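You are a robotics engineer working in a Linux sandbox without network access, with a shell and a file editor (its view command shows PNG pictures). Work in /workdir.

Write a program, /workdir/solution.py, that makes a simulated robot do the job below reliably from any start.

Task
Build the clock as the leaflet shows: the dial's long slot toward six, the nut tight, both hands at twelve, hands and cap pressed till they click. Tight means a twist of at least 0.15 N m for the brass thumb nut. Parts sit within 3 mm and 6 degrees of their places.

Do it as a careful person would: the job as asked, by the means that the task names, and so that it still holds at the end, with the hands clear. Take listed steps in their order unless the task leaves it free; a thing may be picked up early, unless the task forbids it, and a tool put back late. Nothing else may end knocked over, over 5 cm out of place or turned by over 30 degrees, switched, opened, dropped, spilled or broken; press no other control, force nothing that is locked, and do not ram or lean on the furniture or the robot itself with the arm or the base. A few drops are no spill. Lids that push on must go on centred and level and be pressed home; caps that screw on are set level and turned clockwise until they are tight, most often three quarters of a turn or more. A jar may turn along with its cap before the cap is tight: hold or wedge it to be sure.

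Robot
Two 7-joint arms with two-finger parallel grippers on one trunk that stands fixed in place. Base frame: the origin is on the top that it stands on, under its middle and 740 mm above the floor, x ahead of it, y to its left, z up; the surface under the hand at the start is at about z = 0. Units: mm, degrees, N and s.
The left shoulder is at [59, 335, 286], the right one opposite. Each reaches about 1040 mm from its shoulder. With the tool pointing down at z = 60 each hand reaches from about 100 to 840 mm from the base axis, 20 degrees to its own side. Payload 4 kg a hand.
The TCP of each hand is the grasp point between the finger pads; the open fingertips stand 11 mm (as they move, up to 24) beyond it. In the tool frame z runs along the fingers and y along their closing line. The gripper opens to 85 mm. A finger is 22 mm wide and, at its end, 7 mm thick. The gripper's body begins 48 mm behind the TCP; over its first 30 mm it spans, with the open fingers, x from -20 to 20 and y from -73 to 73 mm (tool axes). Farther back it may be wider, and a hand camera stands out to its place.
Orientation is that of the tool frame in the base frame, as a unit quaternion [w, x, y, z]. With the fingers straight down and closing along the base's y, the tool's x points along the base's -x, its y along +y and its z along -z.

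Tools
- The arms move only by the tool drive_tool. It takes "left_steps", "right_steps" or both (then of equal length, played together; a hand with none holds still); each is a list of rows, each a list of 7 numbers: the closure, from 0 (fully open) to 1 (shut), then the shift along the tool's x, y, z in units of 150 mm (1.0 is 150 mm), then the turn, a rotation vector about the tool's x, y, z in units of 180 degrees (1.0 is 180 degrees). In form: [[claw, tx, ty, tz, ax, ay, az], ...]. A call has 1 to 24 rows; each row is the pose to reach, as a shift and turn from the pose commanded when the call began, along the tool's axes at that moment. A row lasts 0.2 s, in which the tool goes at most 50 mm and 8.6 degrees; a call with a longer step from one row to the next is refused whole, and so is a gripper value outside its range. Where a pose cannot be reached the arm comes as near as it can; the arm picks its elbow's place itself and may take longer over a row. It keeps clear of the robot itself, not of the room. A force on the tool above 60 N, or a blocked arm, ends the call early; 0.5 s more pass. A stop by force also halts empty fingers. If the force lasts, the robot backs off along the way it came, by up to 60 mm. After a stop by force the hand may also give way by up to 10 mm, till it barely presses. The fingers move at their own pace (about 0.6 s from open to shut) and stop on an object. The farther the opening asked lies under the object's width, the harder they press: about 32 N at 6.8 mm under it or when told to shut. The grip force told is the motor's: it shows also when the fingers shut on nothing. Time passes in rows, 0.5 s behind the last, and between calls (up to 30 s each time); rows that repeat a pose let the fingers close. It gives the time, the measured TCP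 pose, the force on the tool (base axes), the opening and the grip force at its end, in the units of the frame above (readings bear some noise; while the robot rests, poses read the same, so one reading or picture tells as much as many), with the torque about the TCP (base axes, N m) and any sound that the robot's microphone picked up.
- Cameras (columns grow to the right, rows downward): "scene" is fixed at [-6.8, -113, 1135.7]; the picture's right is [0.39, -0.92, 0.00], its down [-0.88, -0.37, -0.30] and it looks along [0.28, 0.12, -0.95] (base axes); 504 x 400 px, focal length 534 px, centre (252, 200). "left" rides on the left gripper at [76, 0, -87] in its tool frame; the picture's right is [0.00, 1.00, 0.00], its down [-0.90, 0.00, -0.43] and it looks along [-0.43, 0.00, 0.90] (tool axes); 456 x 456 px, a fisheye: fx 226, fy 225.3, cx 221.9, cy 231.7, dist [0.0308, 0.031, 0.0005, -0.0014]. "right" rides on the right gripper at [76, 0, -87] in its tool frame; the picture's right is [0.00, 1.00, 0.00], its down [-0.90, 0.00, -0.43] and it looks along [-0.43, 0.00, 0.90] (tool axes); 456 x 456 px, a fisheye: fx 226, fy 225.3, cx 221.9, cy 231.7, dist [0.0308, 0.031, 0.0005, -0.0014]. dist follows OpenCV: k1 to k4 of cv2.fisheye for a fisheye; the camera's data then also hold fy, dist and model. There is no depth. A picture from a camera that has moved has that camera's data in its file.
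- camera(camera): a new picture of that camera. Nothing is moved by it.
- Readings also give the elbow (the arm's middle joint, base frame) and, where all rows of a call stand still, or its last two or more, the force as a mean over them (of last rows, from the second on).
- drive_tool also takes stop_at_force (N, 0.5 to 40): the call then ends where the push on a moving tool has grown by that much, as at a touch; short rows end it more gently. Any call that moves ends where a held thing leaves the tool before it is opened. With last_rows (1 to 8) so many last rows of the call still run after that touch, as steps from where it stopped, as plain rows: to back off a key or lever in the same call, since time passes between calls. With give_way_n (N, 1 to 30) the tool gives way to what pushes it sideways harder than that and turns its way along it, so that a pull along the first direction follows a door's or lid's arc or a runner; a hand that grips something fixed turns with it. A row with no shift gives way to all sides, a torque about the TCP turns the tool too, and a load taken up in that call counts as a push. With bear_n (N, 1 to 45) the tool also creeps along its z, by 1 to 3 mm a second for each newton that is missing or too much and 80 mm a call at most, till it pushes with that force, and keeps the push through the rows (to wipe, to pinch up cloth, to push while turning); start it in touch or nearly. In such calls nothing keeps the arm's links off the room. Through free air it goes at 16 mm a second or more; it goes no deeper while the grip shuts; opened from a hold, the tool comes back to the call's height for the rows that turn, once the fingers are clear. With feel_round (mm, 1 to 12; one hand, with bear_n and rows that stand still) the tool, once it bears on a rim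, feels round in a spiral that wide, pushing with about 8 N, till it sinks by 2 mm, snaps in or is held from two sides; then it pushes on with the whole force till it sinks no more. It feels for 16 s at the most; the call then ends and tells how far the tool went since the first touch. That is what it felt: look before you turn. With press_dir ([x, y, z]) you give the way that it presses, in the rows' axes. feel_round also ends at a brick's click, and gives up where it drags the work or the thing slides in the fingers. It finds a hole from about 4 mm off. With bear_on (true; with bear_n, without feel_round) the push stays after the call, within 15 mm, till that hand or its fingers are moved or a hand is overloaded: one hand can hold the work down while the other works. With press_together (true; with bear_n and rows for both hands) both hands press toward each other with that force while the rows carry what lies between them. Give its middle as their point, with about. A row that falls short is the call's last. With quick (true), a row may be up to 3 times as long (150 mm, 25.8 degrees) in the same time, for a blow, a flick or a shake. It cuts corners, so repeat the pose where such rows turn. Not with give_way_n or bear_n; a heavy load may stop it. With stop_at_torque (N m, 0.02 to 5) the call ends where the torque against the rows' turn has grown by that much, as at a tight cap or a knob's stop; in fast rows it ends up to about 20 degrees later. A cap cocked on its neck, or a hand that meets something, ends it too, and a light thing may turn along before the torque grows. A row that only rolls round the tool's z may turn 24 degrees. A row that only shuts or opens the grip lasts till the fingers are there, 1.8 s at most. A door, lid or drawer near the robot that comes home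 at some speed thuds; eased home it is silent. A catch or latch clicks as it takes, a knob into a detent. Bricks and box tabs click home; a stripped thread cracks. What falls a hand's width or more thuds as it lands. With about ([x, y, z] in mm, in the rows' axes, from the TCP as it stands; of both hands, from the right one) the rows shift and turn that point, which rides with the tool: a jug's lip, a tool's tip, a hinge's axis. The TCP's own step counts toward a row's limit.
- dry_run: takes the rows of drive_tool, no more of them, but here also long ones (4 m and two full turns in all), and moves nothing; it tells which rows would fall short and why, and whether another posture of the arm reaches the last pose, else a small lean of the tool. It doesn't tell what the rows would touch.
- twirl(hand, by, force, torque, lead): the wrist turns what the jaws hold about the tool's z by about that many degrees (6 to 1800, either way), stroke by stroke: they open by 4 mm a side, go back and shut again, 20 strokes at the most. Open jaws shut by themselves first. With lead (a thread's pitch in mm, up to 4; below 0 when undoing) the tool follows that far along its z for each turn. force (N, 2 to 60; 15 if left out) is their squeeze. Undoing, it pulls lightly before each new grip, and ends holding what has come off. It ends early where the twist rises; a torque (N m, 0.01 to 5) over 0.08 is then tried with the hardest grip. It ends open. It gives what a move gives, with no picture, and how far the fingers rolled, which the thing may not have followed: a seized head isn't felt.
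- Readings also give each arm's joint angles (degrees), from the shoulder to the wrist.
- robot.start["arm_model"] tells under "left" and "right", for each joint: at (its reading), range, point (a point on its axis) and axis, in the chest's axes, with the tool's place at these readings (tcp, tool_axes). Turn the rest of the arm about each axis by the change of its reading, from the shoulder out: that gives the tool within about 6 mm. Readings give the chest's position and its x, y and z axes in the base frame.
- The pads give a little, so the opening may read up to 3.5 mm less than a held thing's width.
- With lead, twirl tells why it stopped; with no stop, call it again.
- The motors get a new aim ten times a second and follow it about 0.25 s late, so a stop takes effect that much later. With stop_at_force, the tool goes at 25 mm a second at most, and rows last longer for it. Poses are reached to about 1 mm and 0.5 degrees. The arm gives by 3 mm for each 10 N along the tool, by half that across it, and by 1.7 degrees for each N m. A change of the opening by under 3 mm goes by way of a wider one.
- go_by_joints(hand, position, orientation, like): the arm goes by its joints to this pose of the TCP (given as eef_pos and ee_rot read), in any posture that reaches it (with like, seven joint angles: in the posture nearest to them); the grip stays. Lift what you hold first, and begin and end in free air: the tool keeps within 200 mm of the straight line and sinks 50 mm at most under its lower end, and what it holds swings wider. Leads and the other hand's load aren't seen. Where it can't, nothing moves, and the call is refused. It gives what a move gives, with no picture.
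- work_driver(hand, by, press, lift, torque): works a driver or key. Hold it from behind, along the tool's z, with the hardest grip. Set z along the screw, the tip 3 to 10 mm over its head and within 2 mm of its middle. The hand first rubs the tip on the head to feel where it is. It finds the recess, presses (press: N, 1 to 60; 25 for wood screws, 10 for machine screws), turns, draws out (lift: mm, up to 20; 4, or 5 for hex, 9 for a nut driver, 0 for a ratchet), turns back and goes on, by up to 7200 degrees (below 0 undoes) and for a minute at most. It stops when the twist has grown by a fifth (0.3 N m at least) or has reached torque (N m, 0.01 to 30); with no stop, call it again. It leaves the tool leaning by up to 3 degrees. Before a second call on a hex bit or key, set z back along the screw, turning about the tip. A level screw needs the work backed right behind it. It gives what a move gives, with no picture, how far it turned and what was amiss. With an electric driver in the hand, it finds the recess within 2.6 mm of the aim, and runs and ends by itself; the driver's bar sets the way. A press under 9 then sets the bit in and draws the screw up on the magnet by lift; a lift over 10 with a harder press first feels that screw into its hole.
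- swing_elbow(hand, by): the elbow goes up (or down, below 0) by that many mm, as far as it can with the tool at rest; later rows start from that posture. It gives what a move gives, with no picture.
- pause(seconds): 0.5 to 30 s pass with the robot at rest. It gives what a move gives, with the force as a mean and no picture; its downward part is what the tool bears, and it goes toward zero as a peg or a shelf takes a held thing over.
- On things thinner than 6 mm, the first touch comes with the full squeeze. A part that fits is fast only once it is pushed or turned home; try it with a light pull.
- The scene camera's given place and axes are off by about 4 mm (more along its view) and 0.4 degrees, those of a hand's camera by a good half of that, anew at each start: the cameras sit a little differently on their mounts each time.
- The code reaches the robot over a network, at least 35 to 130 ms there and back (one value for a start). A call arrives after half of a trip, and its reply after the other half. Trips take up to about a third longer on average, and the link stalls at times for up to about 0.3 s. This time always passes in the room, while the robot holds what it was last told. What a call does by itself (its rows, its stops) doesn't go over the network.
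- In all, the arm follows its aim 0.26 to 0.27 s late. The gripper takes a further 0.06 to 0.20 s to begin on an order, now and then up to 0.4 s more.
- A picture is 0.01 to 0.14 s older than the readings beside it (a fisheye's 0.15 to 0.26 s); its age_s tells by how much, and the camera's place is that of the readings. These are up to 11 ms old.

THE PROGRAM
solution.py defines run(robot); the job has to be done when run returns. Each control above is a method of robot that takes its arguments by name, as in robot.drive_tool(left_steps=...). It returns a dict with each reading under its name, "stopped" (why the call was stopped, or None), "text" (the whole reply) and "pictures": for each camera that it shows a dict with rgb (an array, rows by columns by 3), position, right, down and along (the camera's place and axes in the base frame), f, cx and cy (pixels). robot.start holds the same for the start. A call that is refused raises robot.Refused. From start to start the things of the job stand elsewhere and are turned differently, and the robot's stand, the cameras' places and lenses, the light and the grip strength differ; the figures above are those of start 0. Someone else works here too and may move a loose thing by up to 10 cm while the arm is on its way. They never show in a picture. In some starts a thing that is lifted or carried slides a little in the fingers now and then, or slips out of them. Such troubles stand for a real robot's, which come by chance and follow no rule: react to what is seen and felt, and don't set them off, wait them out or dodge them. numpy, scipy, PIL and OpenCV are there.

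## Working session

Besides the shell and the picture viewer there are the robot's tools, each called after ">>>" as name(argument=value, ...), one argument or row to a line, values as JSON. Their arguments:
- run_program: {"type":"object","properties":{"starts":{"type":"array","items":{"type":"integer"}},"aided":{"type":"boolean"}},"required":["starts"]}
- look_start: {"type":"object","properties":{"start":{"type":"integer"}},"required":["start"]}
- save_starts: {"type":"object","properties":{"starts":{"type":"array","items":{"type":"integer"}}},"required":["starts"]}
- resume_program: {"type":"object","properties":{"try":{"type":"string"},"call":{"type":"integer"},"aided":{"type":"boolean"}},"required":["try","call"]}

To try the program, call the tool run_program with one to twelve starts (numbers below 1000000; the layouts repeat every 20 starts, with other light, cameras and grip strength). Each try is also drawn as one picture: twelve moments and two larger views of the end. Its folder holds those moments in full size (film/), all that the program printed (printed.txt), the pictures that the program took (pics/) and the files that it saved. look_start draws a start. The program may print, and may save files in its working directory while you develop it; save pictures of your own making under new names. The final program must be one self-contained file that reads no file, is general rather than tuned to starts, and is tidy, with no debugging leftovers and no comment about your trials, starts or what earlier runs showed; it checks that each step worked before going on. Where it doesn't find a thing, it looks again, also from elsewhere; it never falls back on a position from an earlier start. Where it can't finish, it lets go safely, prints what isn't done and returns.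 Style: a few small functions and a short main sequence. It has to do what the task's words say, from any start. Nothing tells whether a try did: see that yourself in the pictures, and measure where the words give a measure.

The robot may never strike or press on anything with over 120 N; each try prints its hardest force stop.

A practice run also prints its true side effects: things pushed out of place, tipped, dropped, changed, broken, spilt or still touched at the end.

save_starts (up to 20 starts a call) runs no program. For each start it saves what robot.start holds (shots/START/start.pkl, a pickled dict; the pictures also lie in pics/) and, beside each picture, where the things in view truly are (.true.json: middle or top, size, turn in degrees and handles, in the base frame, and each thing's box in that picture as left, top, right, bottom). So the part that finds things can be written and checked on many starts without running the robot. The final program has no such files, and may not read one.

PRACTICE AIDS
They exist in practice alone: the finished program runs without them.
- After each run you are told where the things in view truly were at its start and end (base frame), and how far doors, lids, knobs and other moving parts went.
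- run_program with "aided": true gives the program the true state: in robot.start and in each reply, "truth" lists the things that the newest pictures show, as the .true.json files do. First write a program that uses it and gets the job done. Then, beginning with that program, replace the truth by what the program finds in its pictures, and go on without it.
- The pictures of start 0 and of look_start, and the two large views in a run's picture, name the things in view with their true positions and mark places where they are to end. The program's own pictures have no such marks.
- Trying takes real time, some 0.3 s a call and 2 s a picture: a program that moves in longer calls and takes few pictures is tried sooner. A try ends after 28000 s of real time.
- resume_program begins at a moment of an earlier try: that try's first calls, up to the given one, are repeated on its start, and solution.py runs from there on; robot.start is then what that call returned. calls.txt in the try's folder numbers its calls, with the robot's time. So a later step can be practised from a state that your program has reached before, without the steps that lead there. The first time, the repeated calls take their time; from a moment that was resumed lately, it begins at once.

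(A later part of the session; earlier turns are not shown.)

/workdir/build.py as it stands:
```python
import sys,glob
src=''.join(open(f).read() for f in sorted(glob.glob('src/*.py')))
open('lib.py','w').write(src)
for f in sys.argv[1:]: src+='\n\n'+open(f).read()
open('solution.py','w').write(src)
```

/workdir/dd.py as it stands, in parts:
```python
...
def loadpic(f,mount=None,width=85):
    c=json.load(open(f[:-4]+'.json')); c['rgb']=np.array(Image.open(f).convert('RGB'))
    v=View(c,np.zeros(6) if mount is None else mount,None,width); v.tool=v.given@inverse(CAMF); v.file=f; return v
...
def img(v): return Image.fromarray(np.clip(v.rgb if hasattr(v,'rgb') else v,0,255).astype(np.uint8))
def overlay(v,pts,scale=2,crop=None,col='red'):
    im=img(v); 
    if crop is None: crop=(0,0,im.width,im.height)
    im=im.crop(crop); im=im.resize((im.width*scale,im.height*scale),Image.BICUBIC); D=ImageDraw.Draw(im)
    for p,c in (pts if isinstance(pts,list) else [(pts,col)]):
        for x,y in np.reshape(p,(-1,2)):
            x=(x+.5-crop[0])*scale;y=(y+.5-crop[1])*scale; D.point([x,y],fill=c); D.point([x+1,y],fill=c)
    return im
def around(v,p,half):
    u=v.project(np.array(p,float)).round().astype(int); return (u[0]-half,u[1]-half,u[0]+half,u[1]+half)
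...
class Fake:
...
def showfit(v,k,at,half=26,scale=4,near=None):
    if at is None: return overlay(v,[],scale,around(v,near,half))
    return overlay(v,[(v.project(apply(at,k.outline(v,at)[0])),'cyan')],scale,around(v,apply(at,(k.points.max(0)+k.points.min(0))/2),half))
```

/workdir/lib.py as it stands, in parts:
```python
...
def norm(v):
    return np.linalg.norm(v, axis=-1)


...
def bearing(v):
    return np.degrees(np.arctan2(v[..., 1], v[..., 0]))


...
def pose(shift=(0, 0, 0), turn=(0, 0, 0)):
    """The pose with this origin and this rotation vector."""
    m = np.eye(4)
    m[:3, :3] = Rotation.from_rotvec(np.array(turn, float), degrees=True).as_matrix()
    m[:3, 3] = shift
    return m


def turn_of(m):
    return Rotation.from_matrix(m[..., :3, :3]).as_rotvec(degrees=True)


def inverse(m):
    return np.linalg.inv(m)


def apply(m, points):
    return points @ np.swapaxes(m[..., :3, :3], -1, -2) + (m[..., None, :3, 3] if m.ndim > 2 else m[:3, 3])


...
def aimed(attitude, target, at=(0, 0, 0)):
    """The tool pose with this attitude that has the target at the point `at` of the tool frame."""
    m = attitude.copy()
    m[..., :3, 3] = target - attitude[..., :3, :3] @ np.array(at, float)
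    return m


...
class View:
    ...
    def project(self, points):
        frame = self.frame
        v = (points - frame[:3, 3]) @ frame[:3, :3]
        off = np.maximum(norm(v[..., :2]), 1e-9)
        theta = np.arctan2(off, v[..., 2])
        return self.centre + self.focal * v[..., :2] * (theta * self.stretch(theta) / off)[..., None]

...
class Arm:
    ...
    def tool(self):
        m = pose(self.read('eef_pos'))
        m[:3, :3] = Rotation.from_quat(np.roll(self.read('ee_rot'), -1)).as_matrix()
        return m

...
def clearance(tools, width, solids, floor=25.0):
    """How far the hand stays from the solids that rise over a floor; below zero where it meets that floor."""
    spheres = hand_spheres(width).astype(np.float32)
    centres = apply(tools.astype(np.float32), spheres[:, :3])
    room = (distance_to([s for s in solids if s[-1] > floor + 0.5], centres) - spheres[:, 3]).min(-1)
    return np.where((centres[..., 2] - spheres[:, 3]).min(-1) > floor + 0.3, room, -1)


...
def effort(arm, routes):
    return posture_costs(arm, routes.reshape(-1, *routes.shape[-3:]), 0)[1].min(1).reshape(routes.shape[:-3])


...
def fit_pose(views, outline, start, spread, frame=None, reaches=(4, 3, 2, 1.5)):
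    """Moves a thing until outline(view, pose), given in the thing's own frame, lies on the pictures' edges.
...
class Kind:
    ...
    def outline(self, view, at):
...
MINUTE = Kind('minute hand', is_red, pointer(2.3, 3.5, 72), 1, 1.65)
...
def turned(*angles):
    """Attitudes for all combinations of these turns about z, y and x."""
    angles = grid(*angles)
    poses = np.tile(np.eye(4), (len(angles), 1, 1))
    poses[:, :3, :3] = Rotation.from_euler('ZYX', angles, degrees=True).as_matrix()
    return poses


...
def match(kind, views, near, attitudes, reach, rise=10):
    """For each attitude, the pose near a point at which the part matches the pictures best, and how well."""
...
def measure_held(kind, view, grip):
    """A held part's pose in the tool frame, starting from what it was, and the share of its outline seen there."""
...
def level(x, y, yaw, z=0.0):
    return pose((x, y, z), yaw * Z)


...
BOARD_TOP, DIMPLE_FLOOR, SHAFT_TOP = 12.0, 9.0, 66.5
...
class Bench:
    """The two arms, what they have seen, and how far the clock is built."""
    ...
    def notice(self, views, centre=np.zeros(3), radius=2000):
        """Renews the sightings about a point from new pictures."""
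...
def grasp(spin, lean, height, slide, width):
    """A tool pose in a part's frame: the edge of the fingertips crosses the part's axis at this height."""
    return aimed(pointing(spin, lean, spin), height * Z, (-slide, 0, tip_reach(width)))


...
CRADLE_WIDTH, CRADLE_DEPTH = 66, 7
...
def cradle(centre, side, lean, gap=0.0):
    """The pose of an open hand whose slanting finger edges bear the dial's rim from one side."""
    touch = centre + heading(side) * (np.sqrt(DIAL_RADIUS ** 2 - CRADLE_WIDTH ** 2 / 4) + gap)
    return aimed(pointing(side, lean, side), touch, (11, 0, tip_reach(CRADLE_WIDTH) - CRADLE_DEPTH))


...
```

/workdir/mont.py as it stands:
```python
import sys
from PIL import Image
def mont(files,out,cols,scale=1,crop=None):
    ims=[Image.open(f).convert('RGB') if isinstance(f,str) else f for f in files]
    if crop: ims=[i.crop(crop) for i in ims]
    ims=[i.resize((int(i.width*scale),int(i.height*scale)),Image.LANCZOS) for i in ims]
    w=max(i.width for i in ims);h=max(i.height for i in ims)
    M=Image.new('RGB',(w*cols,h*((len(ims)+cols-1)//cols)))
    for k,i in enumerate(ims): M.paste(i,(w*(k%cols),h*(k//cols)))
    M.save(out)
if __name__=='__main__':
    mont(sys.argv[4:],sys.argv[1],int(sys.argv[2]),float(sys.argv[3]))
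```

```bash
cd /workdir && cat src/j_main.py; cat dd.py; ls runs | tail -20; ls runs/028_start1 runs/028_start0; cat runs/028_start0/printed.txt | head -60
```

```text
# ---------------------------------------------------------------- nut, beads, hands and cap

NUT_START, PITCH, TIGHT = 45.5, 1.25, 0.2


def see_on_shaft(bench, arm, kind, foot):
    """The pose, in the back's frame, of the part that sits on the shaft about this high; None if there is none."""
    point = bench.back[:3, 3] + foot * Z + kind.middle
    views = [look_at(arm, point, bench.solids(), CLOSE + 10 * Z)]
    views.append(look_at(arm, point, bench.solids(), CLOSE + 10 * Z, views))
    if not see_back(bench, views):
        find_back(bench, arm)
        return see_on_shaft(bench, arm, kind, foot)
    near = apply(bench.back, foot * Z + kind.centre)
    poses, scores = match(kind, views, near, bench.back @ upright_attitudes(kind), 14 if kind.has_blade else 3)
    at, share = refine(kind, views, poses[scores.argmax()])
    at = inverse(bench.back) @ at
    print('   on shaft', kind.name, at[:3, 3], bearing(at[:3, 0]).round(1), round(share, 2), round(float(scores.max()), 2))  # DEBUG
    return at if share > 0.4 and norm(at[:2, 3]) < 3 else None


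def screw(arm, turns):
    """Turns the nut clockwise; tells whether it came tight."""
    for _ in range(turns):
        reply = arm.call('twirl', hand=arm.name, by=360, force=15, torque=TIGHT, lead=PITCH)
        arm.aim, arm.claw = arm.tool, 1 - arm.width / 85
        print('   twirl', arm.tool[:3, 3], reply['stopped'], reply.get('heard', ''))  # DEBUG
        if reply['stopped']:
            break
    return 'torque' in str(reply['stopped'])


def start_nut(bench):
    seats = shifted(SPINS, NUT_START * Z)
    arm, grip = fetch(bench, NUT, seats)
    tool = line_up(bench, arm, NUT, grip, seats, 32)
    arm.line(shifted(tool, 24 * Z), 5)
    arm.line(shifted(tool, 5 * Z), 1, stop_at_force=3)
    offset = lower({arm: shifted(tool, -0.5 * Z)}, 5, 1, 3, 1.5)
    arm.open(arm.width + 7)
    arm.line(aimed(pointing(bearing(-tool[:3, 0])), bench.back[:3, 3] + arm.aim[2, 3] * Z))
    screw(arm, 1)
    let_go(arm)
    if see_on_shaft(bench, arm, NUT, NUT_START) is None:
        raise Trouble('the nut is not on the shaft')
    bench.mounted.append(NUT)


def tighten_nut(bench):
    arm = bench.take(clock_arm(bench))
    tight = False
    for _ in range(3):
        nut = see_on_shaft(bench, arm, NUT, DIAL_TOP + 3)
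        if nut is None:
            break
        if tight and nut[2, 3] < DIAL_TOP + 2.5:
            return
        arm.open(2 * NUT.radius + SLACK)
        foot = np.clip(nut[2, 3], DIAL_TOP, NUT_START)
        tools = bench.back @ SPINS @ grasp(0, 0, foot + NUT.tips + 1, 0, 2 * NUT.radius)
        arm.line(tools[go(arm, from_above(tools), 0, bench.solids())], 2, stop_at_force=4)
        tight = screw(arm, int((foot - DIAL_TOP) / PITCH) + 2)
        let_go(arm)
    raise Trouble('the nut does not come tight')


def is_in_socket(bench, arm, kind, hour):
    """Whether a picture from where the hand is shows this kind of bead standing in this socket."""
    view = arm.look()
    if not see_back(bench, [view]):
        return False
    seat = bench.back @ pose(SOCKETS[hour] + SOCKET_FLOOR * Z)
    poses, scores = match(kind, [view], apply(seat, kind.centre), seat[None], 8, 0)
    print('   socket', hour, (poses[0] - seat)[:2, 3], round(float(scores[0]), 2))  # DEBUG
    return scores[0] > 0.45 and norm((poses[0] - seat)[:2, 3]) < 2.5


def fit_bead(bench, kind, hour):
    seats = shifted(SPINS, SOCKETS[hour] + SOCKET_FLOOR * Z)
    arm, grip = fetch(bench, kind, seats)
    tool = line_up(bench, arm, kind, grip, seats, 30)
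    lower({arm: tool}, 10, 1.2, 8, 3)
    let_go(arm, 40)
    if not is_in_socket(bench, arm, kind, hour):
        raise Trouble(f'the {kind.name} is not in its socket')
    bench.filled.append(hour)


def fit_on_shaft(bench, kind, touch, foot):
    """Puts a hand or the cap over the end of its shaft, which it meets at the height `touch`, and presses it home."""
    seats = shifted(SPINS[:1 if kind.has_blade else None], foot * Z)
    arm, grip = fetch(bench, kind, seats)
    tool = line_up(bench, arm, kind, grip, seats, 78 - foot)
    arm.line(shifted(tool, (SHAFT_TOP + 3 - foot) * Z), 5)
    arm.line(shifted(tool, (touch + 2 - foot) * Z), 0.6, stop_at_force=2)
    offset = lower({arm: shifted(tool, (touch - 2.5 - foot) * Z)}, 4.5, 0.8, 2)
    for _ in range(24):
        arm.line(shifted(arm.aim, -0.7 * Z))
        reply = arm.shared['reply']
        print('    press', round(arm.tool[2, 3] - tool[2, 3] + foot, 1), arm.read('contact_force'), reply.get('heard', ''))  # DEBUG
        if reply.get('heard') or arm.read('contact_force')[2] > 14:
            break
    let_go(arm)
    see_on_shaft(bench, arm, kind, foot)
    bench.mounted.append(kind)


def persist(bench, step, *arguments, tries=5):
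    """Does a step, beginning it anew after trouble."""
    for bench.setbacks in range(tries):
        try:
            return step(bench, *arguments)
        except Trouble as trouble:
            print(f'{step.__name__}: {trouble}')
            last = trouble
            raise  # DEBUG
    raise last
import json,glob,numpy as np
from PIL import Image, ImageDraw
from lib import *
from mont import mont
np.set_printoptions(precision=2,suppress=True,linewidth=160)
CAMF=np.eye(4); CAMF[:3,3]=CAMERA; CAMF[:3,:3]=np.array([[0,1,0],[-.9026,0,-.4305],[-.4305,0,.9026]]).T
def loadpic(f,mount=None,width=85):
    c=json.load(open(f[:-4]+'.json')); c['rgb']=np.array(Image.open(f).convert('RGB'))
    v=View(c,np.zeros(6) if mount is None else mount,None,width); v.tool=v.given@inverse(CAMF); v.file=f; return v
def run9(s):
    d=f'data/009_start{s}'; log=json.load(open(d+'/log.json')); fs=sorted(glob.glob(d+'/pics/*.png'))[3:]
    assert len(fs)==len(log)
    M={'left':np.zeros(6),'right':np.zeros(6)}; out=[]
    for f,l in zip(fs,log):
        v=loadpic(f,M[l[1]]); v.tag,v.arm,v.target,v.tool=l[0],l[1],np.array(l[3]),np.array(l[4]); v.width=85 if v.tag in('over','cal','dial') else 32; out.append(v)
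    return out
def img(v): return Image.fromarray(np.clip(v.rgb if hasattr(v,'rgb') else v,0,255).astype(np.uint8))
def overlay(v,pts,scale=2,crop=None,col='red'):
    im=img(v); 
    if crop is None: crop=(0,0,im.width,im.height)
    im=im.crop(crop); im=im.resize((im.width*scale,im.height*scale),Image.BICUBIC); D=ImageDraw.Draw(im)
    for p,c in (pts if isinstance(pts,list) else [(pts,col)]):
        for x,y in np.reshape(p,(-1,2)):
            x=(x+.5-crop[0])*scale;y=(y+.5-crop[1])*scale; D.point([x,y],fill=c); D.point([x+1,y],fill=c)
    return im
def around(v,p,half):
    u=v.project(np.array(p,float)).round().astype(int); return (u[0]-half,u[1]-half,u[0]+half,u[1]+half)
import pickle
class Fake:
    def __init__(s,n):
        s.start=pickle.load(open(f'shots/{n}/start.pkl','rb'))
        s.sh={'reply':s.start}; s.L=Arm(s,'left',s.sh); s.R=Arm(s,'right',s.sh)
def truth(n):
    out={}
    for f in glob.glob(f'shots/{n}/pics/*.true.json'):
        for t in [x for x in json.load(open(f)).values() if isinstance(x,list)][0]: out[(t['name'],tuple(t['centre']))]=t
    return list(out.values())
def tfind(T,key): return [t for t in T if key in t['name']][0]
def backof(T):
    t=tfind(T,'oak'); yaw=t['yaw']+90; return np.array([*t['centre'][:2],22])-12.5*heading(yaw),yaw
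def calibrate(views,back): return fit_pose(views, back_outline, back, (*FLAT, 3, 3, 3, 0.25, 0.25, 0.1), reaches=(8, 6, 4, 2, 1.5))
def cal9(s):
    V=run9(s); out={}
    for arm in('left','right'):
        C=[v for v in V if v.arm==arm and v.tag=='cal']; B=[spot_back(v) for v in C]
        C=[v for v,b in zip(C,B) if b is not None and norm(b[:2,3]-B[-1][:2,3])<15]
        b,q=calibrate(C,B[-1]); b,m=turned_to_twelve(C,b); out[arm]=(b,q,m)
    return V,out
KD=dict(orange=ORANGE,blue=BLUE_BEAD,green=GREEN,nut=NUT,cap=CAP,hour=HOUR,minute=MINUTE)
def showfit(v,k,at,half=26,scale=4,near=None):
    if at is None: return overlay(v,[],scale,around(v,near,half))
    return overlay(v,[(v.project(apply(at,k.outline(v,at)[0])),'cyan')],scale,around(v,apply(at,(k.points.max(0)+k.points.min(0))/2),half))
012_start0
013_start0
014_start0
015_start0
016_start0
017_start0
018_start0
019_start0
020_start0
021_start0
022_start0
023_start0
024_start0
025_start0
026_start0
026_start15
027_start0
027_start15
028_start0
028_start1
runs/028_start0:
calls.txt
film
film.png
pics
printed.txt
solution.py

runs/028_start1:
calls.txt
film
film.png
pics
printed.txt
solution.py
   cal right [0.68, 1.5, 2.41, -0.32, 0.04, 0.01] [252.8 -73.1] -8.3 0.87 0.52
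   cal left [0.19, -0.51, 0.7, -0.34, 0.34, 0.03] [253.7 -73.2] -8.3 0.97 0.49
   dial [ 413.3 -395.1   35.8] 0.1 0.74
Traceback (most recent call last):
  File "solution.py", line 1611, in run
    fit_dial(B)
    ~~~~~~~~^^^
  File "solution.py", line 1403, in fit_dial
    poses, below, dial = lift_dial(bench)
                         ~~~~~~~~~^^^^^^^
  File "solution.py", line 1366, in lift_dial
    sides = choose_cradle(bench, centre)
  File "solution.py", line 1340, in choose_cradle
    raise Trouble('the hands have no room beside the dial')
<run_path>.Trouble: the hands have no room beside the dial
```

View /workdir/runs/028_start1/film.png

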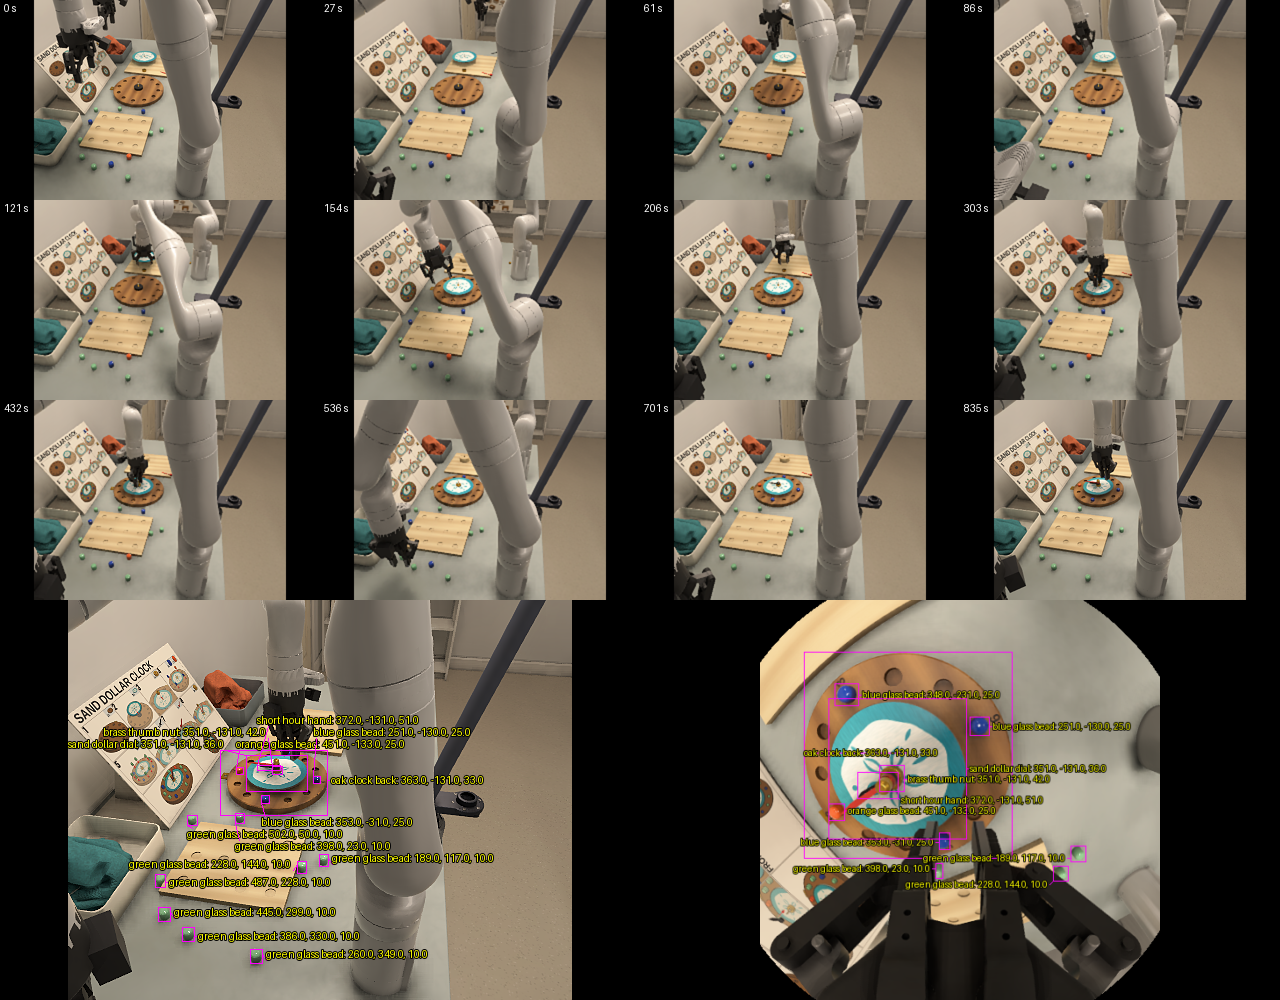

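```bash
cd /workdir && cat runs/028_start1/printed.txt; cat runs/028_start0/calls.txt | tail -20 | cut -c1-200; ls runs/028_start0/pics | tail -30
```

```text
   cal right [-0.15, 0.5, -0.8, -0.16, -0.07, -0.0] [ 351.9 -130.6] -0.0 0.92 0.48
   cal left [0.69, -0.03, 0.17, -0.44, 0.15, 0.01] [ 351.3 -129.5] 0.3 0.73 0.39
   dial [ 397.4 -438.3   35.5] -1.8 0.78
   cradle [(105, 15), (285, 15)]
   held dial [-1.2 -0.3 -1.6] [-1.4  1.1 -0.4] 0.75
   back [ 351.5 -130.1] 0.1 0.85
   lower [0. 0.] -0.8 (array([-2.1,  2.1]), array([-2.5,  5.7, -0.4])) (array([ 1. , -2.4]), array([ 2.1, -5.8, -1.1])) 
   dial [ 350.7 -130.7   32.7] 1.6 0.87
   back [ 351.5 -129.9] -0.0 0.65
   spin -1.6 -0.11808208172470813 [-1.4  0.9  3.9]
   spun [-1.3  1.   3.5] [0.1 0.  0. ]
   dial [ 351.6 -130.3   34.1] 1.3 0.88
   back [ 351.9 -129.4] -0.1 0.81
   spin -1.4 -0.217475589005673 [0.  1.2 5. ]
   spun [-0.5 -0.8  2.5] [0. 0. 0.]
   dial [ 350.6 -130.5   33.5] 1.0 0.86
   back [ 350.8 -129.7] -0.0 0.8
   saw nut right [ 367. -311.   10.] (array([ 368.6, -314.8,   12.5]), np.float64(0.0)) [(0.0, 0.89, 0.85)]
   pick right lean 0.0 yaw -60.0 cost 0.0
   back [ 352.2 -129.5] -0.1 1.0
   held nut [ 0.  -0.2 -0. ] [-0.  -0.2  0. ] 0.84
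   lower [0. 0.] 0.5 (array([-0.7, -0.3]), array([ 1.4, -0.3, -1.9])) 
   twirl [ 350.4 -129.1   70.4] None 
   back [ 352.  -129.5] 0.1 0.87
   on shaft nut [ 0.   0.1 44.3] -0.0 0.87 0.65
   back [ 351.9 -129.5] 0.0 0.92
   on shaft nut [ 0.  -0.2 44.5] 0.0 0.91 0.74
   twirl [ 351.2 -129.1   70. ] None 
   twirl [ 350.4 -129.3   68.5] None 
   twirl [ 350.5 -129.7   67.4] None 
   twirl [ 350.9 -129.9   66.9] None 
   twirl [ 350.9 -130.2   66.3] None 
   twirl [ 351.2 -130.3   66.3] the twist at the wrist rose to the torque asked for 
   back [ 351.7 -130.6] -1.2 0.88
   on shaft nut [ 0.  0. 38.] -0.0 0.92 0.58
   saw orange bead left [281. 269.  10.] (array([280.3, 268.2,   1.4]), np.float64(0.0)) [(0.0, 0.85, 0.81), (175.0, 0.91, 0.78), (15.0, 0.67, 0.77), (10.0, 0.75, 0.76)]
   pick right lean 12.0 yaw -90.0 cost 6.6
   back [ 351.3 -131.5] -1.2 0.89
   held orange bead [-0.6 -0.6 -0.3] [ 0.  -0.4  0. ] 0.8
   lower [0. 0.] -0.8 (array([-0.4, -0.2]), array([-0.9, -1.1, -0.5])) 
   back [ 351.7 -131.3] -1.2 0.89
   socket 0 [0. 0.] 0.85
   saw blue bead right [290.  22.  10.] (array([290.5,  21.9,   0.5]), np.float64(0.0)) [(0.0, 0.96, 0.81)]
   pick right lean 0.0 yaw -0.0 cost 1.1
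   back [ 351.2 -130.8] -1.2 0.87
   held blue bead [1. 1. 0.] [-0.  -0.2  0. ] 0.94
   lower [0. 0.] 0.4 (array([0.1, 0.1]), array([ 0.7, -0.6, -0.5])) 
   back [ 350.8 -130.8] -1.2 0.8
   socket 3 [ 0. -1.] 0.67
   saw blue bead left [332. 310.  10.] (array([332.6, 310.1,  -0.6]), np.float64(0.0)) [(0.0, 0.83, 0.77), (30.0, 0.65, 0.77), (175.0, 0.86, 0.75), (54.0, 0.57, 0.74)]
   pick left lean 0.0 yaw 15.0 cost 0.0
   back [ 351.7 -131.1] -1.3 0.66
   held blue bead [ 1.4 -0.6  0. ] [0.  0.1 0. ] 1.0
   lower [0. 0.] -0.6 (array([ 0.2, -0.3]), array([0.3, 0.8, 0.1])) 
   back [ 351.2 -131. ] -1.2 0.91
   socket 6 [ 2. -1.] 0.69
   saw blue bead left [494. 127.  10.] (array([493. , 127.7,  -1.7]), np.float64(0.0)) [(0.0, 0.84, 0.69), (20.0, 0.62, 0.72), (179.0, 0.86, 0.68), (52.0, 0.63, 0.68)]
   pick left lean 0.0 yaw 0.0 cost 3.5
   back [ 351.2 -131.1] -1.1 0.7
   held blue bead [ 0.3 -0.3  0. ] [-0.  -0.7 -0. ] 1.0
   lower [0. 0.] -0.3 (array([0.3, 0.3]), array([-2. ,  1.5,  2.2])) 
   back [ 349.8 -130.9] -1.2 0.74
   socket 9 [1. 1.] 0.72
   saw hour hand right [ 228. -596.   10.] (array([ 213. , -607.5,   -0.5]), np.float64(0.0)) [(0.0, 0.92, 0.65)]
   pick right lean 0.0 yaw -144.0 cost 0.0
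   back [ 351.5 -131.4] -1.7 0.91
   held hour hand [ 0.1 -0.1  0.1] [-0.   0.8  0.2] 0.94
   lower [0. 0.] 2.1 (array([ 0.6, -0.6]), array([-0.8,  0.9,  1.1])) 
   lower [0.8 0. ] 2.1 (array([ 0.8, -0.3]), array([ 0.3, -0.8,  0. ])) 
   lower [0.4 0.7] 2.1 (array([0.9, 0.7]), array([-0.1, -0.4,  1.3])) 
   lower [-0.4  0.7] 0.6 (array([-0.4,  0.4]), array([-0.1, -0.1,  0.2])) 
    press 51.6 [ 0.3 -0.3  0.3] 
    press 50.5 [0.4 0.2 0. ] 
    press 49.4 [0.1 0.6 0.4] 
    press 48.7 [-0.2 -0.2  1.5] 
    press 47.5 [-0.8  0.6 -0.9] snap
   back [ 351.9 -130.7] -1.2 0.9
   on shaft hour hand [-0.1 -0.1 47.9] -0.1 0.84 0.66
   saw minute hand right [ 250. -314.   10.] (array([ 211.7, -297.1,   11.3]), np.float64(0.0)) [(0.0, 1.0, 0.9)]
   pick left lean 0.0 yaw 144.0 cost 0.3
   back [ 350.4 -130.6] -1.4 0.82
   held minute hand [ 0.1 -0.6 -0.1] [2.8 9.1 1.8] 0.86
   lower [0. 0.] 1.7 (array([ 1.1, -0.2]), array([-0.7,  0.1, -0.2])) 
   lower [0.8 0. ] 0.4 (array([0.3, 0.2]), array([ 1.3,  0.4, -0.5])) 
    press 63.3 [0.9 1.1 0.9] 
    press 62.1 [ 1.3 -0.8  0.3] 
    press 62.1 [0.7 0.  0.1] 
    press 62.1 [ 0.2 -0.5  0.1] 
    press 61.5 [ 0.4  0.4 -0.3] 
    press 61.0 [-0.5  0.1  1.9] 
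    press 60.5 [-0.2  1.2  1.2] 
    press 59.9 [-0.4  0.1  2.2] 
    press 59.4 [-0.3  0.   1.4] 
    press 58.9 [-1.4  1.2  4.2] 
    press 57.8 [-1.1  1.6  4.5] 
    press 56.9 [-1.   2.6  4.2] 
    press 56.4 [-0.8  1.8  3.7] 
    press 55.8 [-1.3  2.6  4.4] 
    press 55.2 [-1.7  1.7  4.6] 
    press 54.7 [-1.6  3.4  5.3] 
    press 54.6 [-2.6  2.1  6.4] 
    press 54.6 [-2.3  2.2  9.7] 
    press 54.6 [-2.5  1.8  9. ] 
    press 54.6 [-3.   2.7  8.6] 
    press 54.6 [-4.4  3.6 10.1] 
    press 54.4 [-2.3  3.5 12.6] 
    press 54.4 [-2.1  2.8 11.7] 
    press 54.2 [-2.3  4.4 13.3] snap
   back [ 351.3 -130.6] -1.3 0.7
   on shaft minute hand [-0.2  0.2 54.2] 1.6 0.87 0.77
   saw cap right [ 123. -468.   10.] (array([ 120.4, -470.5,    0.3]), np.float64(0.0)) [(0.0, 1.0, 0.8)]
   pick right lean 24.0 yaw -60.0 cost 7.6
   back [ 352.1 -131.3] -1.1 0.92
   held cap [ 1.3 -1.2  1. ] [0.  0.1 0. ] 0.73
   lower [0. 0.] 2.5 (array([ 1. , -0.1]), array([-0.5, -0.6,  1.1])) 
   lower [0.8 0. ] 2.5 (array([1.1, 0. ]), array([ 0.2, -0.1,  1.3])) 
   lower [0.4 0.7] 1.2 (array([0.2, 0.1]), array([-0.5,  0.4, -0.8])) 
   lower [-0.4  0.7] 1.1 (array([0.2, 0. ]), array([-0.1, -0.1, -0.7])) 
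   lower [-0.8  0. ] -0.1 (array([0.2, 0.2]), array([-0.4, -0.9, -0.6])) 
    press 63.1 [ 0.2 -0.6  0.9] 
    press 63.0 [ 1.1 -0.9 -0.1] 
    press 63.1 [-1.9 -0.7  0.3] 
    press 62.7 [-0.8 -0.7  2. ] 
    press 62.6 [-1.  -0.8  3.2] 
    press 62.3 [-2.1  0.7  5.6] 
    press 62.2 [-1.7 -1.5  7.3] 
    press 62.2 [ 1.3 -1.   7.2] 
    press 61.5 [-2.2 -2.1  7.8] snap
   back [ 351.7 -131.8] -1.2 0.84
   on shaft cap [-0.  0. 61.] -0.0 0.83 0.56
35 57.8 s go_by_joints
36 62.9 s go_by_joints
37 64.1 s drive_tool
38 64.2 s camera
39 65.2 s drive_tool
40 65.2 s camera
41 66.8 s drive_tool
42 66.8 s camera
43 67.7 s drive_tool
44 69.5 s drive_tool
45 69.6 s camera
46 72.1 s drive_tool
47 72.2 s camera
48 74.2 s drive_tool
49 74.3 s camera
50 82.9 s go_by_joints
51 86.2 s drive_tool
52 86.3 s camera
53 89.4 s go_by_joints
54 89.5 s camera
025_right.json
025_right.png
029_right.json
029_right.png
031_right.json
031_right.png
033_right.json
033_right.png
037_right.json
037_right.png
039_right.json
039_right.png
041_right.json
041_right.png
047_left.json
047_left.png
049_left.json
049_left.png
051_left.json
051_left.png
055_left.json
055_left.png
057_left.json
057_left.png
059_left.json
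059_left.png
063_right.json
063_right.png
066_right.json
066_right.png
```

```bash
cd /workdir && python3 build.py && cat > t/c1.py <<'EOF'
import sys; sys.path.insert(0,'.')
from dd import *
F=Fake(0); B=Bench(F)
fs=sorted(glob.glob('runs/028_start0/pics/*.png')); print([f[-13:] for f in fs])
M={'left':np.array([0.19,-0.51,0.7,-0.34,0.34,0.03]),'right':np.array([0.68,1.5,2.41,-0.32,0.04,0.01])}
V=[loadpic(f,M['left' if 'left' in f else 'right'],30) for f in fs if 'scene' not in f][2:]
B.back=level(253.7,-73.2,-8.3); B.stand=level(413.3,-395.1,0,36)
B.overviews=V[:8]; B.notice(B.overviews); c=B.stand[:3,3]; B.notice(V[-2:],c,160)
for s in B.sightings:
    if norm(s.point[:2]-c[:2])<170: print(s.kind.name,s.point,s.count,round(float(s.likeness),2), norm(s.point[:2]-c[:2]).round(), bearing(s.point-c).round())
options = list(itertools.product(range(60, 165, 5), (15, 22, 30, 37)))
solids = [s for s in B.solids() if norm(s[:2] - c[:2]) > 10]
for arm in B.arms:
    stops = (c + 60 * Z, c, B.back[:3, 3] + 90 * Z, B.back[:3, 3] + 40 * Z)
    routes = np.array([[cradle(stop, side + 90 - 90 * arm.side, lean, 5) for stop in stops] for side, lean in options])
    print(arm.name); print(effort(arm,routes).reshape(-1,4).T.round(0)); print(clearance(routes[:,1],CRADLE_WIDTH,solids,BOARD_TOP).reshape(-1,4).T.round(0))
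mont([img(v) for v in V[-2:]],2).save('v/a.png') if hasattr(mont([img(v) for v in V[-2:]],2),'save') else None
EOF
python3 t/c1.py; cat mont.py
```

```text
['/000_left.png', '000_right.png', '000_scene.png', '/005_left.png', '/007_left.png', '/010_left.png', '/012_left.png', '017_right.png', '020_right.png', '022_right.png', '025_right.png', '029_right.png', '031_right.png', '033_right.png', '037_right.png', '039_right.png', '041_right.png', '/047_left.png', '/049_left.png', '/051_left.png', '/055_left.png', '/057_left.png', '/059_left.png', '063_right.png', '066_right.png']
nut [ 345.09 -318.57   10.  ] 1 0.19 103.0 132.0
cap [ 341.96 -319.04   10.  ] 2 0.67 104.0 133.0
nut [ 429.89 -248.02   10.  ] 1 0.53 148.0 84.0
hour hand [ 532.39 -475.99   10.  ] 1 0.37 144.0 -34.0
hour hand [ 497.29 -362.67   10.  ] 1 0.32 90.0 21.0
hour hand [ 367.77 -529.75   10.  ] 1 0.52 142.0 -109.0
minute hand [ 321.57 -269.55   10.  ] 1 0.75 155.0 126.0
cap [ 429.89 -248.02   10.  ] 1 0.5 148.0 84.0
left
[[inf inf inf inf  5.  4.  4.  5.  5.  6.  6.  6.  6.  6.  6.  5.  5.  4.  4.  5. inf]
 [inf inf  5.  4.  4.  6.  7.  8.  8. inf inf inf inf inf inf  8.  7.  6.  5.  3.  4.]
 [ 6.  4.  4.  5.  6.  7. inf inf inf inf inf inf inf inf inf inf inf  8.  6.  5.  4.]
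 [ 5.  4.  5.  6.  7. inf inf inf inf inf inf inf inf inf inf inf inf inf  8.  6.  5.]]
[[ -5.  -2.   4.  10.  17.  24.  22.  15.   8.  -1.  -1.  -1.   4.  12.  20.  22.  14.   6.  -1.  -1.  -1.]
 [-10.  -6.   0.   8.  14.  22.  22.  15.   7.  -1.  -4.  -1.   5.  12.  20.  22.  14.   7.   0.  -3.  -2.]
 [-15.  -9.  -3.   2.  10.  19.  22.  15.   7.   0.  -2.   1.   4.  11.  20.  22.  13.   6.   2.  -1.  -1.]
 [-18. -13.  -9.  -2.   7.  16.  21.  15.   6.   0.   0.   0.   3.  11.  20.  22.  13.   5.   0.   0.  -4.]]
right
[[inf inf inf inf inf inf inf inf inf  6.  4.  3.  2.  1.  1.  1.  2.  2.  2.  2.  2.]
 [inf inf inf inf inf inf inf inf inf inf  5.  3.  2.  1.  2.  1.  1.  1.  2.  2.  2.]
 [inf inf inf inf inf inf inf inf inf inf  5.  3.  2.  2.  2.  2.  2.  2.  2.  2.  2.]
 [inf inf inf inf inf inf inf inf inf  7.  5.  3.  2.  2.  2.  2.  3.  3.  3.  4.  4.]]
[[ 86.  76.  67.  57.  48.  40.  32.  24.  17.  10.   4.  -2.  -5.  -5.  -5.  -9. -12. -15. -16. -17. -17.]
 [ 89.  78.  68.  58.  48.  39.  30.  22.  14.   8.   0.  -6. -10. -10. -10. -11. -15. -18. -23. -32. -38.]
 [ 92.  81.  70.  59.  48.  38.  28.  19.  10.   2.  -3.  -9. -15. -15. -15. -19. -33. -46. -58. -67. -70.]
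 [ 94.  83.  71.  60.  48.  37.  27.  16.   7.  -2.  -9. -13. -18. -21. -24. -42. -58. -72. -85. -93. -93.]]
import sys
from PIL import Image
def mont(files,out,cols,scale=1,crop=None):
    ims=[Image.open(f).convert('RGB') if isinstance(f,str) else f for f in files]
    if crop: ims=[i.crop(crop) for i in ims]
    ims=[i.resize((int(i.width*scale),int(i.height*scale)),Image.LANCZOS) for i in ims]
    w=max(i.width for i in ims);h=max(i.height for i in ims)
    M=Image.new('RGB',(w*cols,h*((len(ims)+cols-1)//cols)))
    for k,i in enumerate(ims): M.paste(i,(w*(k%cols),h*(k//cols)))
    M.save(out)
if __name__=='__main__':
    mont(sys.argv[4:],sys.argv[1],int(sys.argv[2]),float(sys.argv[3]))Traceback (most recent call last):
  File "/workdir/t/c1.py", line 17, in <module>
    mont([img(v) for v in V[-2:]],2).save('v/a.png') if hasattr(mont([img(v) for v in V[-2:]],2),'save') else None
                                                                ~~~~^^^^^^^^^^^^^^^^^^^^^^^^^^^^
TypeError: mont() missing 1 required positional argument: 'cols'
```

```bash
cd /workdir && ls runs/028_start1/pics | grep png | tail -16; grep -n camera runs/028_start1/calls.txt | tail -14
```

```text
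307_left.png
312_right.png
317_right.png
327_right.png
350_right.png
352_right.png
355_right.png
357_right.png
368_left.png
404_left.png
406_left.png
413_right.png
417_right.png
429_right.png
459_right.png
461_right.png
276:276 632.3 s camera
286:286 654.1 s camera
308:308 684.6 s camera
310:310 687.0 s camera
313:313 692.8 s camera
315:315 696.3 s camera
325:325 721.5 s camera
360:360 756.3 s camera
362:362 758.3 s camera
369:369 771.8 s camera
373:373 777.2 s camera
384:384 795.7 s camera
413:413 832.3 s camera
415:415 835.1 s camera
```

```bash
cd /workdir && cat > t/d1.py <<'EOF'
import sys; sys.path.insert(0,'.')
from dd import *
M={'left':np.array([0.69,-0.03,0.17,-0.44,0.15,0.01]),'right':np.array([-0.15,0.5,-0.8,-0.16,-0.07,0])}
v=loadpic('runs/028_start1/pics/368_left.png',M['left'],15)
grip=inverse(grasp(180,0,1,0,16))
ims=[]
print(v.tool)
for name,g in (('nominal',grip),('fit',measure_held(MINUTE,v,grip)[0])):
    at=v.tool@g; print(name,at[:3,3],turn_of(at))
    ims.append(showfit(v,MINUTE,at,75,4))
mont(ims,'v/a.png',2)
EOF
python3 t/d1.py
```

```text
[[   0.96   -0.28    0.    353.15]
 [  -0.28   -0.96    0.   -127.34]
 [   0.     -0.     -1.    105.11]
 [   0.      0.      0.      1.  ]]
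nominal [ 353.23 -127.29   79.84] [  0.13  -0.16 -16.11]
fit [ 354.28 -127.65   79.92] [ 0.44 -9.53 -2.99]
```

View /workdir/v/a.png

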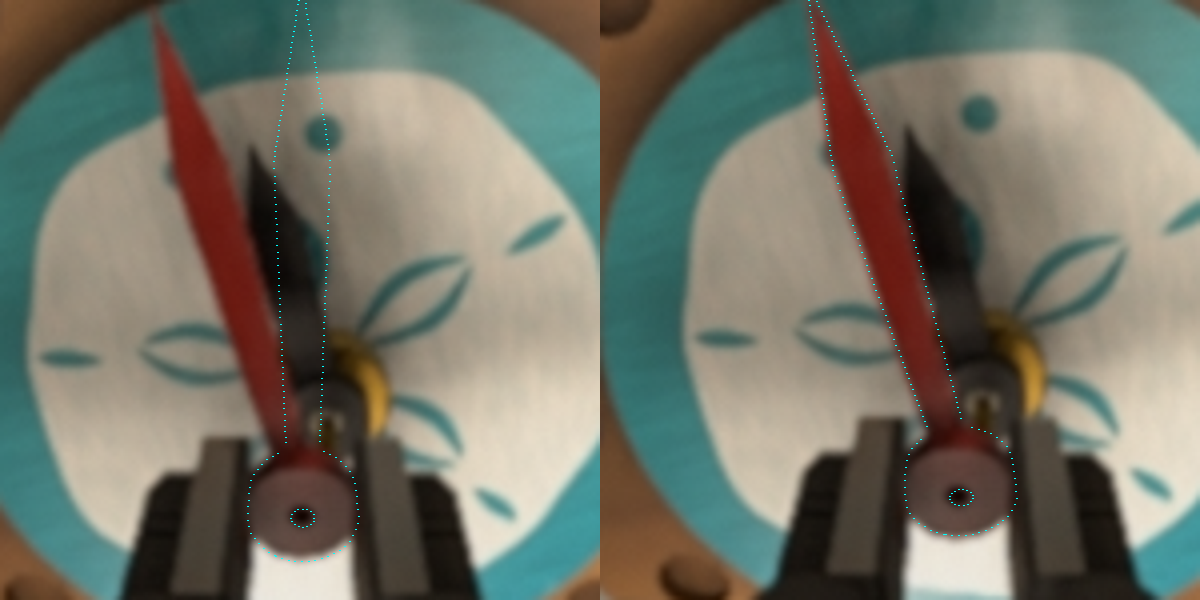

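```bash
cd /workdir && cat > t/d1.py <<'EOF'
import sys; sys.path.insert(0,'.')
from dd import *
M={'left':np.array([0.69,-0.03,0.17,-0.44,0.15,0.01]),'right':np.array([-0.15,0.5,-0.8,-0.16,-0.07,0])}
v=loadpic('runs/028_start1/pics/368_left.png',M['left'],15)
ims=[]
for spin in (165,195):
    grip=inverse(grasp(spin,0,1,0,16)); at=v.tool@grip; print(spin,turn_of(at))
grip=inverse(grasp(195,0,1,0,16))
if abs(turn_of(v.tool@grip)[2])>10: grip=inverse(grasp(165,0,1,0,16))
guess=v.tool@grip
turns = turned(np.arange(-24, 25, 3), [-12,-6, 0,6, 12], [0])
poses, scores = match(MINUTE, [v], apply(guess, MINUTE.centre), guess @ turns, 12, 0); print(scores.reshape(-1,5).max(0))
crop=around(v,apply(guess,36*X),90)
for tip in (0,-5,-10):
    g=guess@pose(turn=tip*Y)
    at,share=fit_pose([v],MINUTE.outline,g,(2,1,.2,.3,.01,10),aimed(v.tool,apply(g,MINUTE.middle)),(2.5,2,1.5,1.5))
    print(tip,at[:3,3],turn_of(at),share)
    ims.append(overlay(v,[(v.project(apply(at,MINUTE.outline(v,at)[0])),'cyan')],4,(crop[0]+35,crop[1],crop[2]-35,crop[3])))
mont(ims,'v/a.png',3)
EOF
python3 t/d1.py
```

```text
165 [ 0.11 -0.18 -1.11]
195 [  0.16  -0.14 -31.11]
[0.61 0.59 0.59 0.54 0.53]
0 [ 353.72 -127.45   79.82] [ 0.11 -0.18 -1.53] 0.8440860215053764
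-5 [ 353.95 -127.55   79.84] [-0.01 -5.17 -2.35] 0.875
-10 [ 353.9  -128.02   79.85] [ -0.07 -10.17  -1.99] 0.4371584699453552
```

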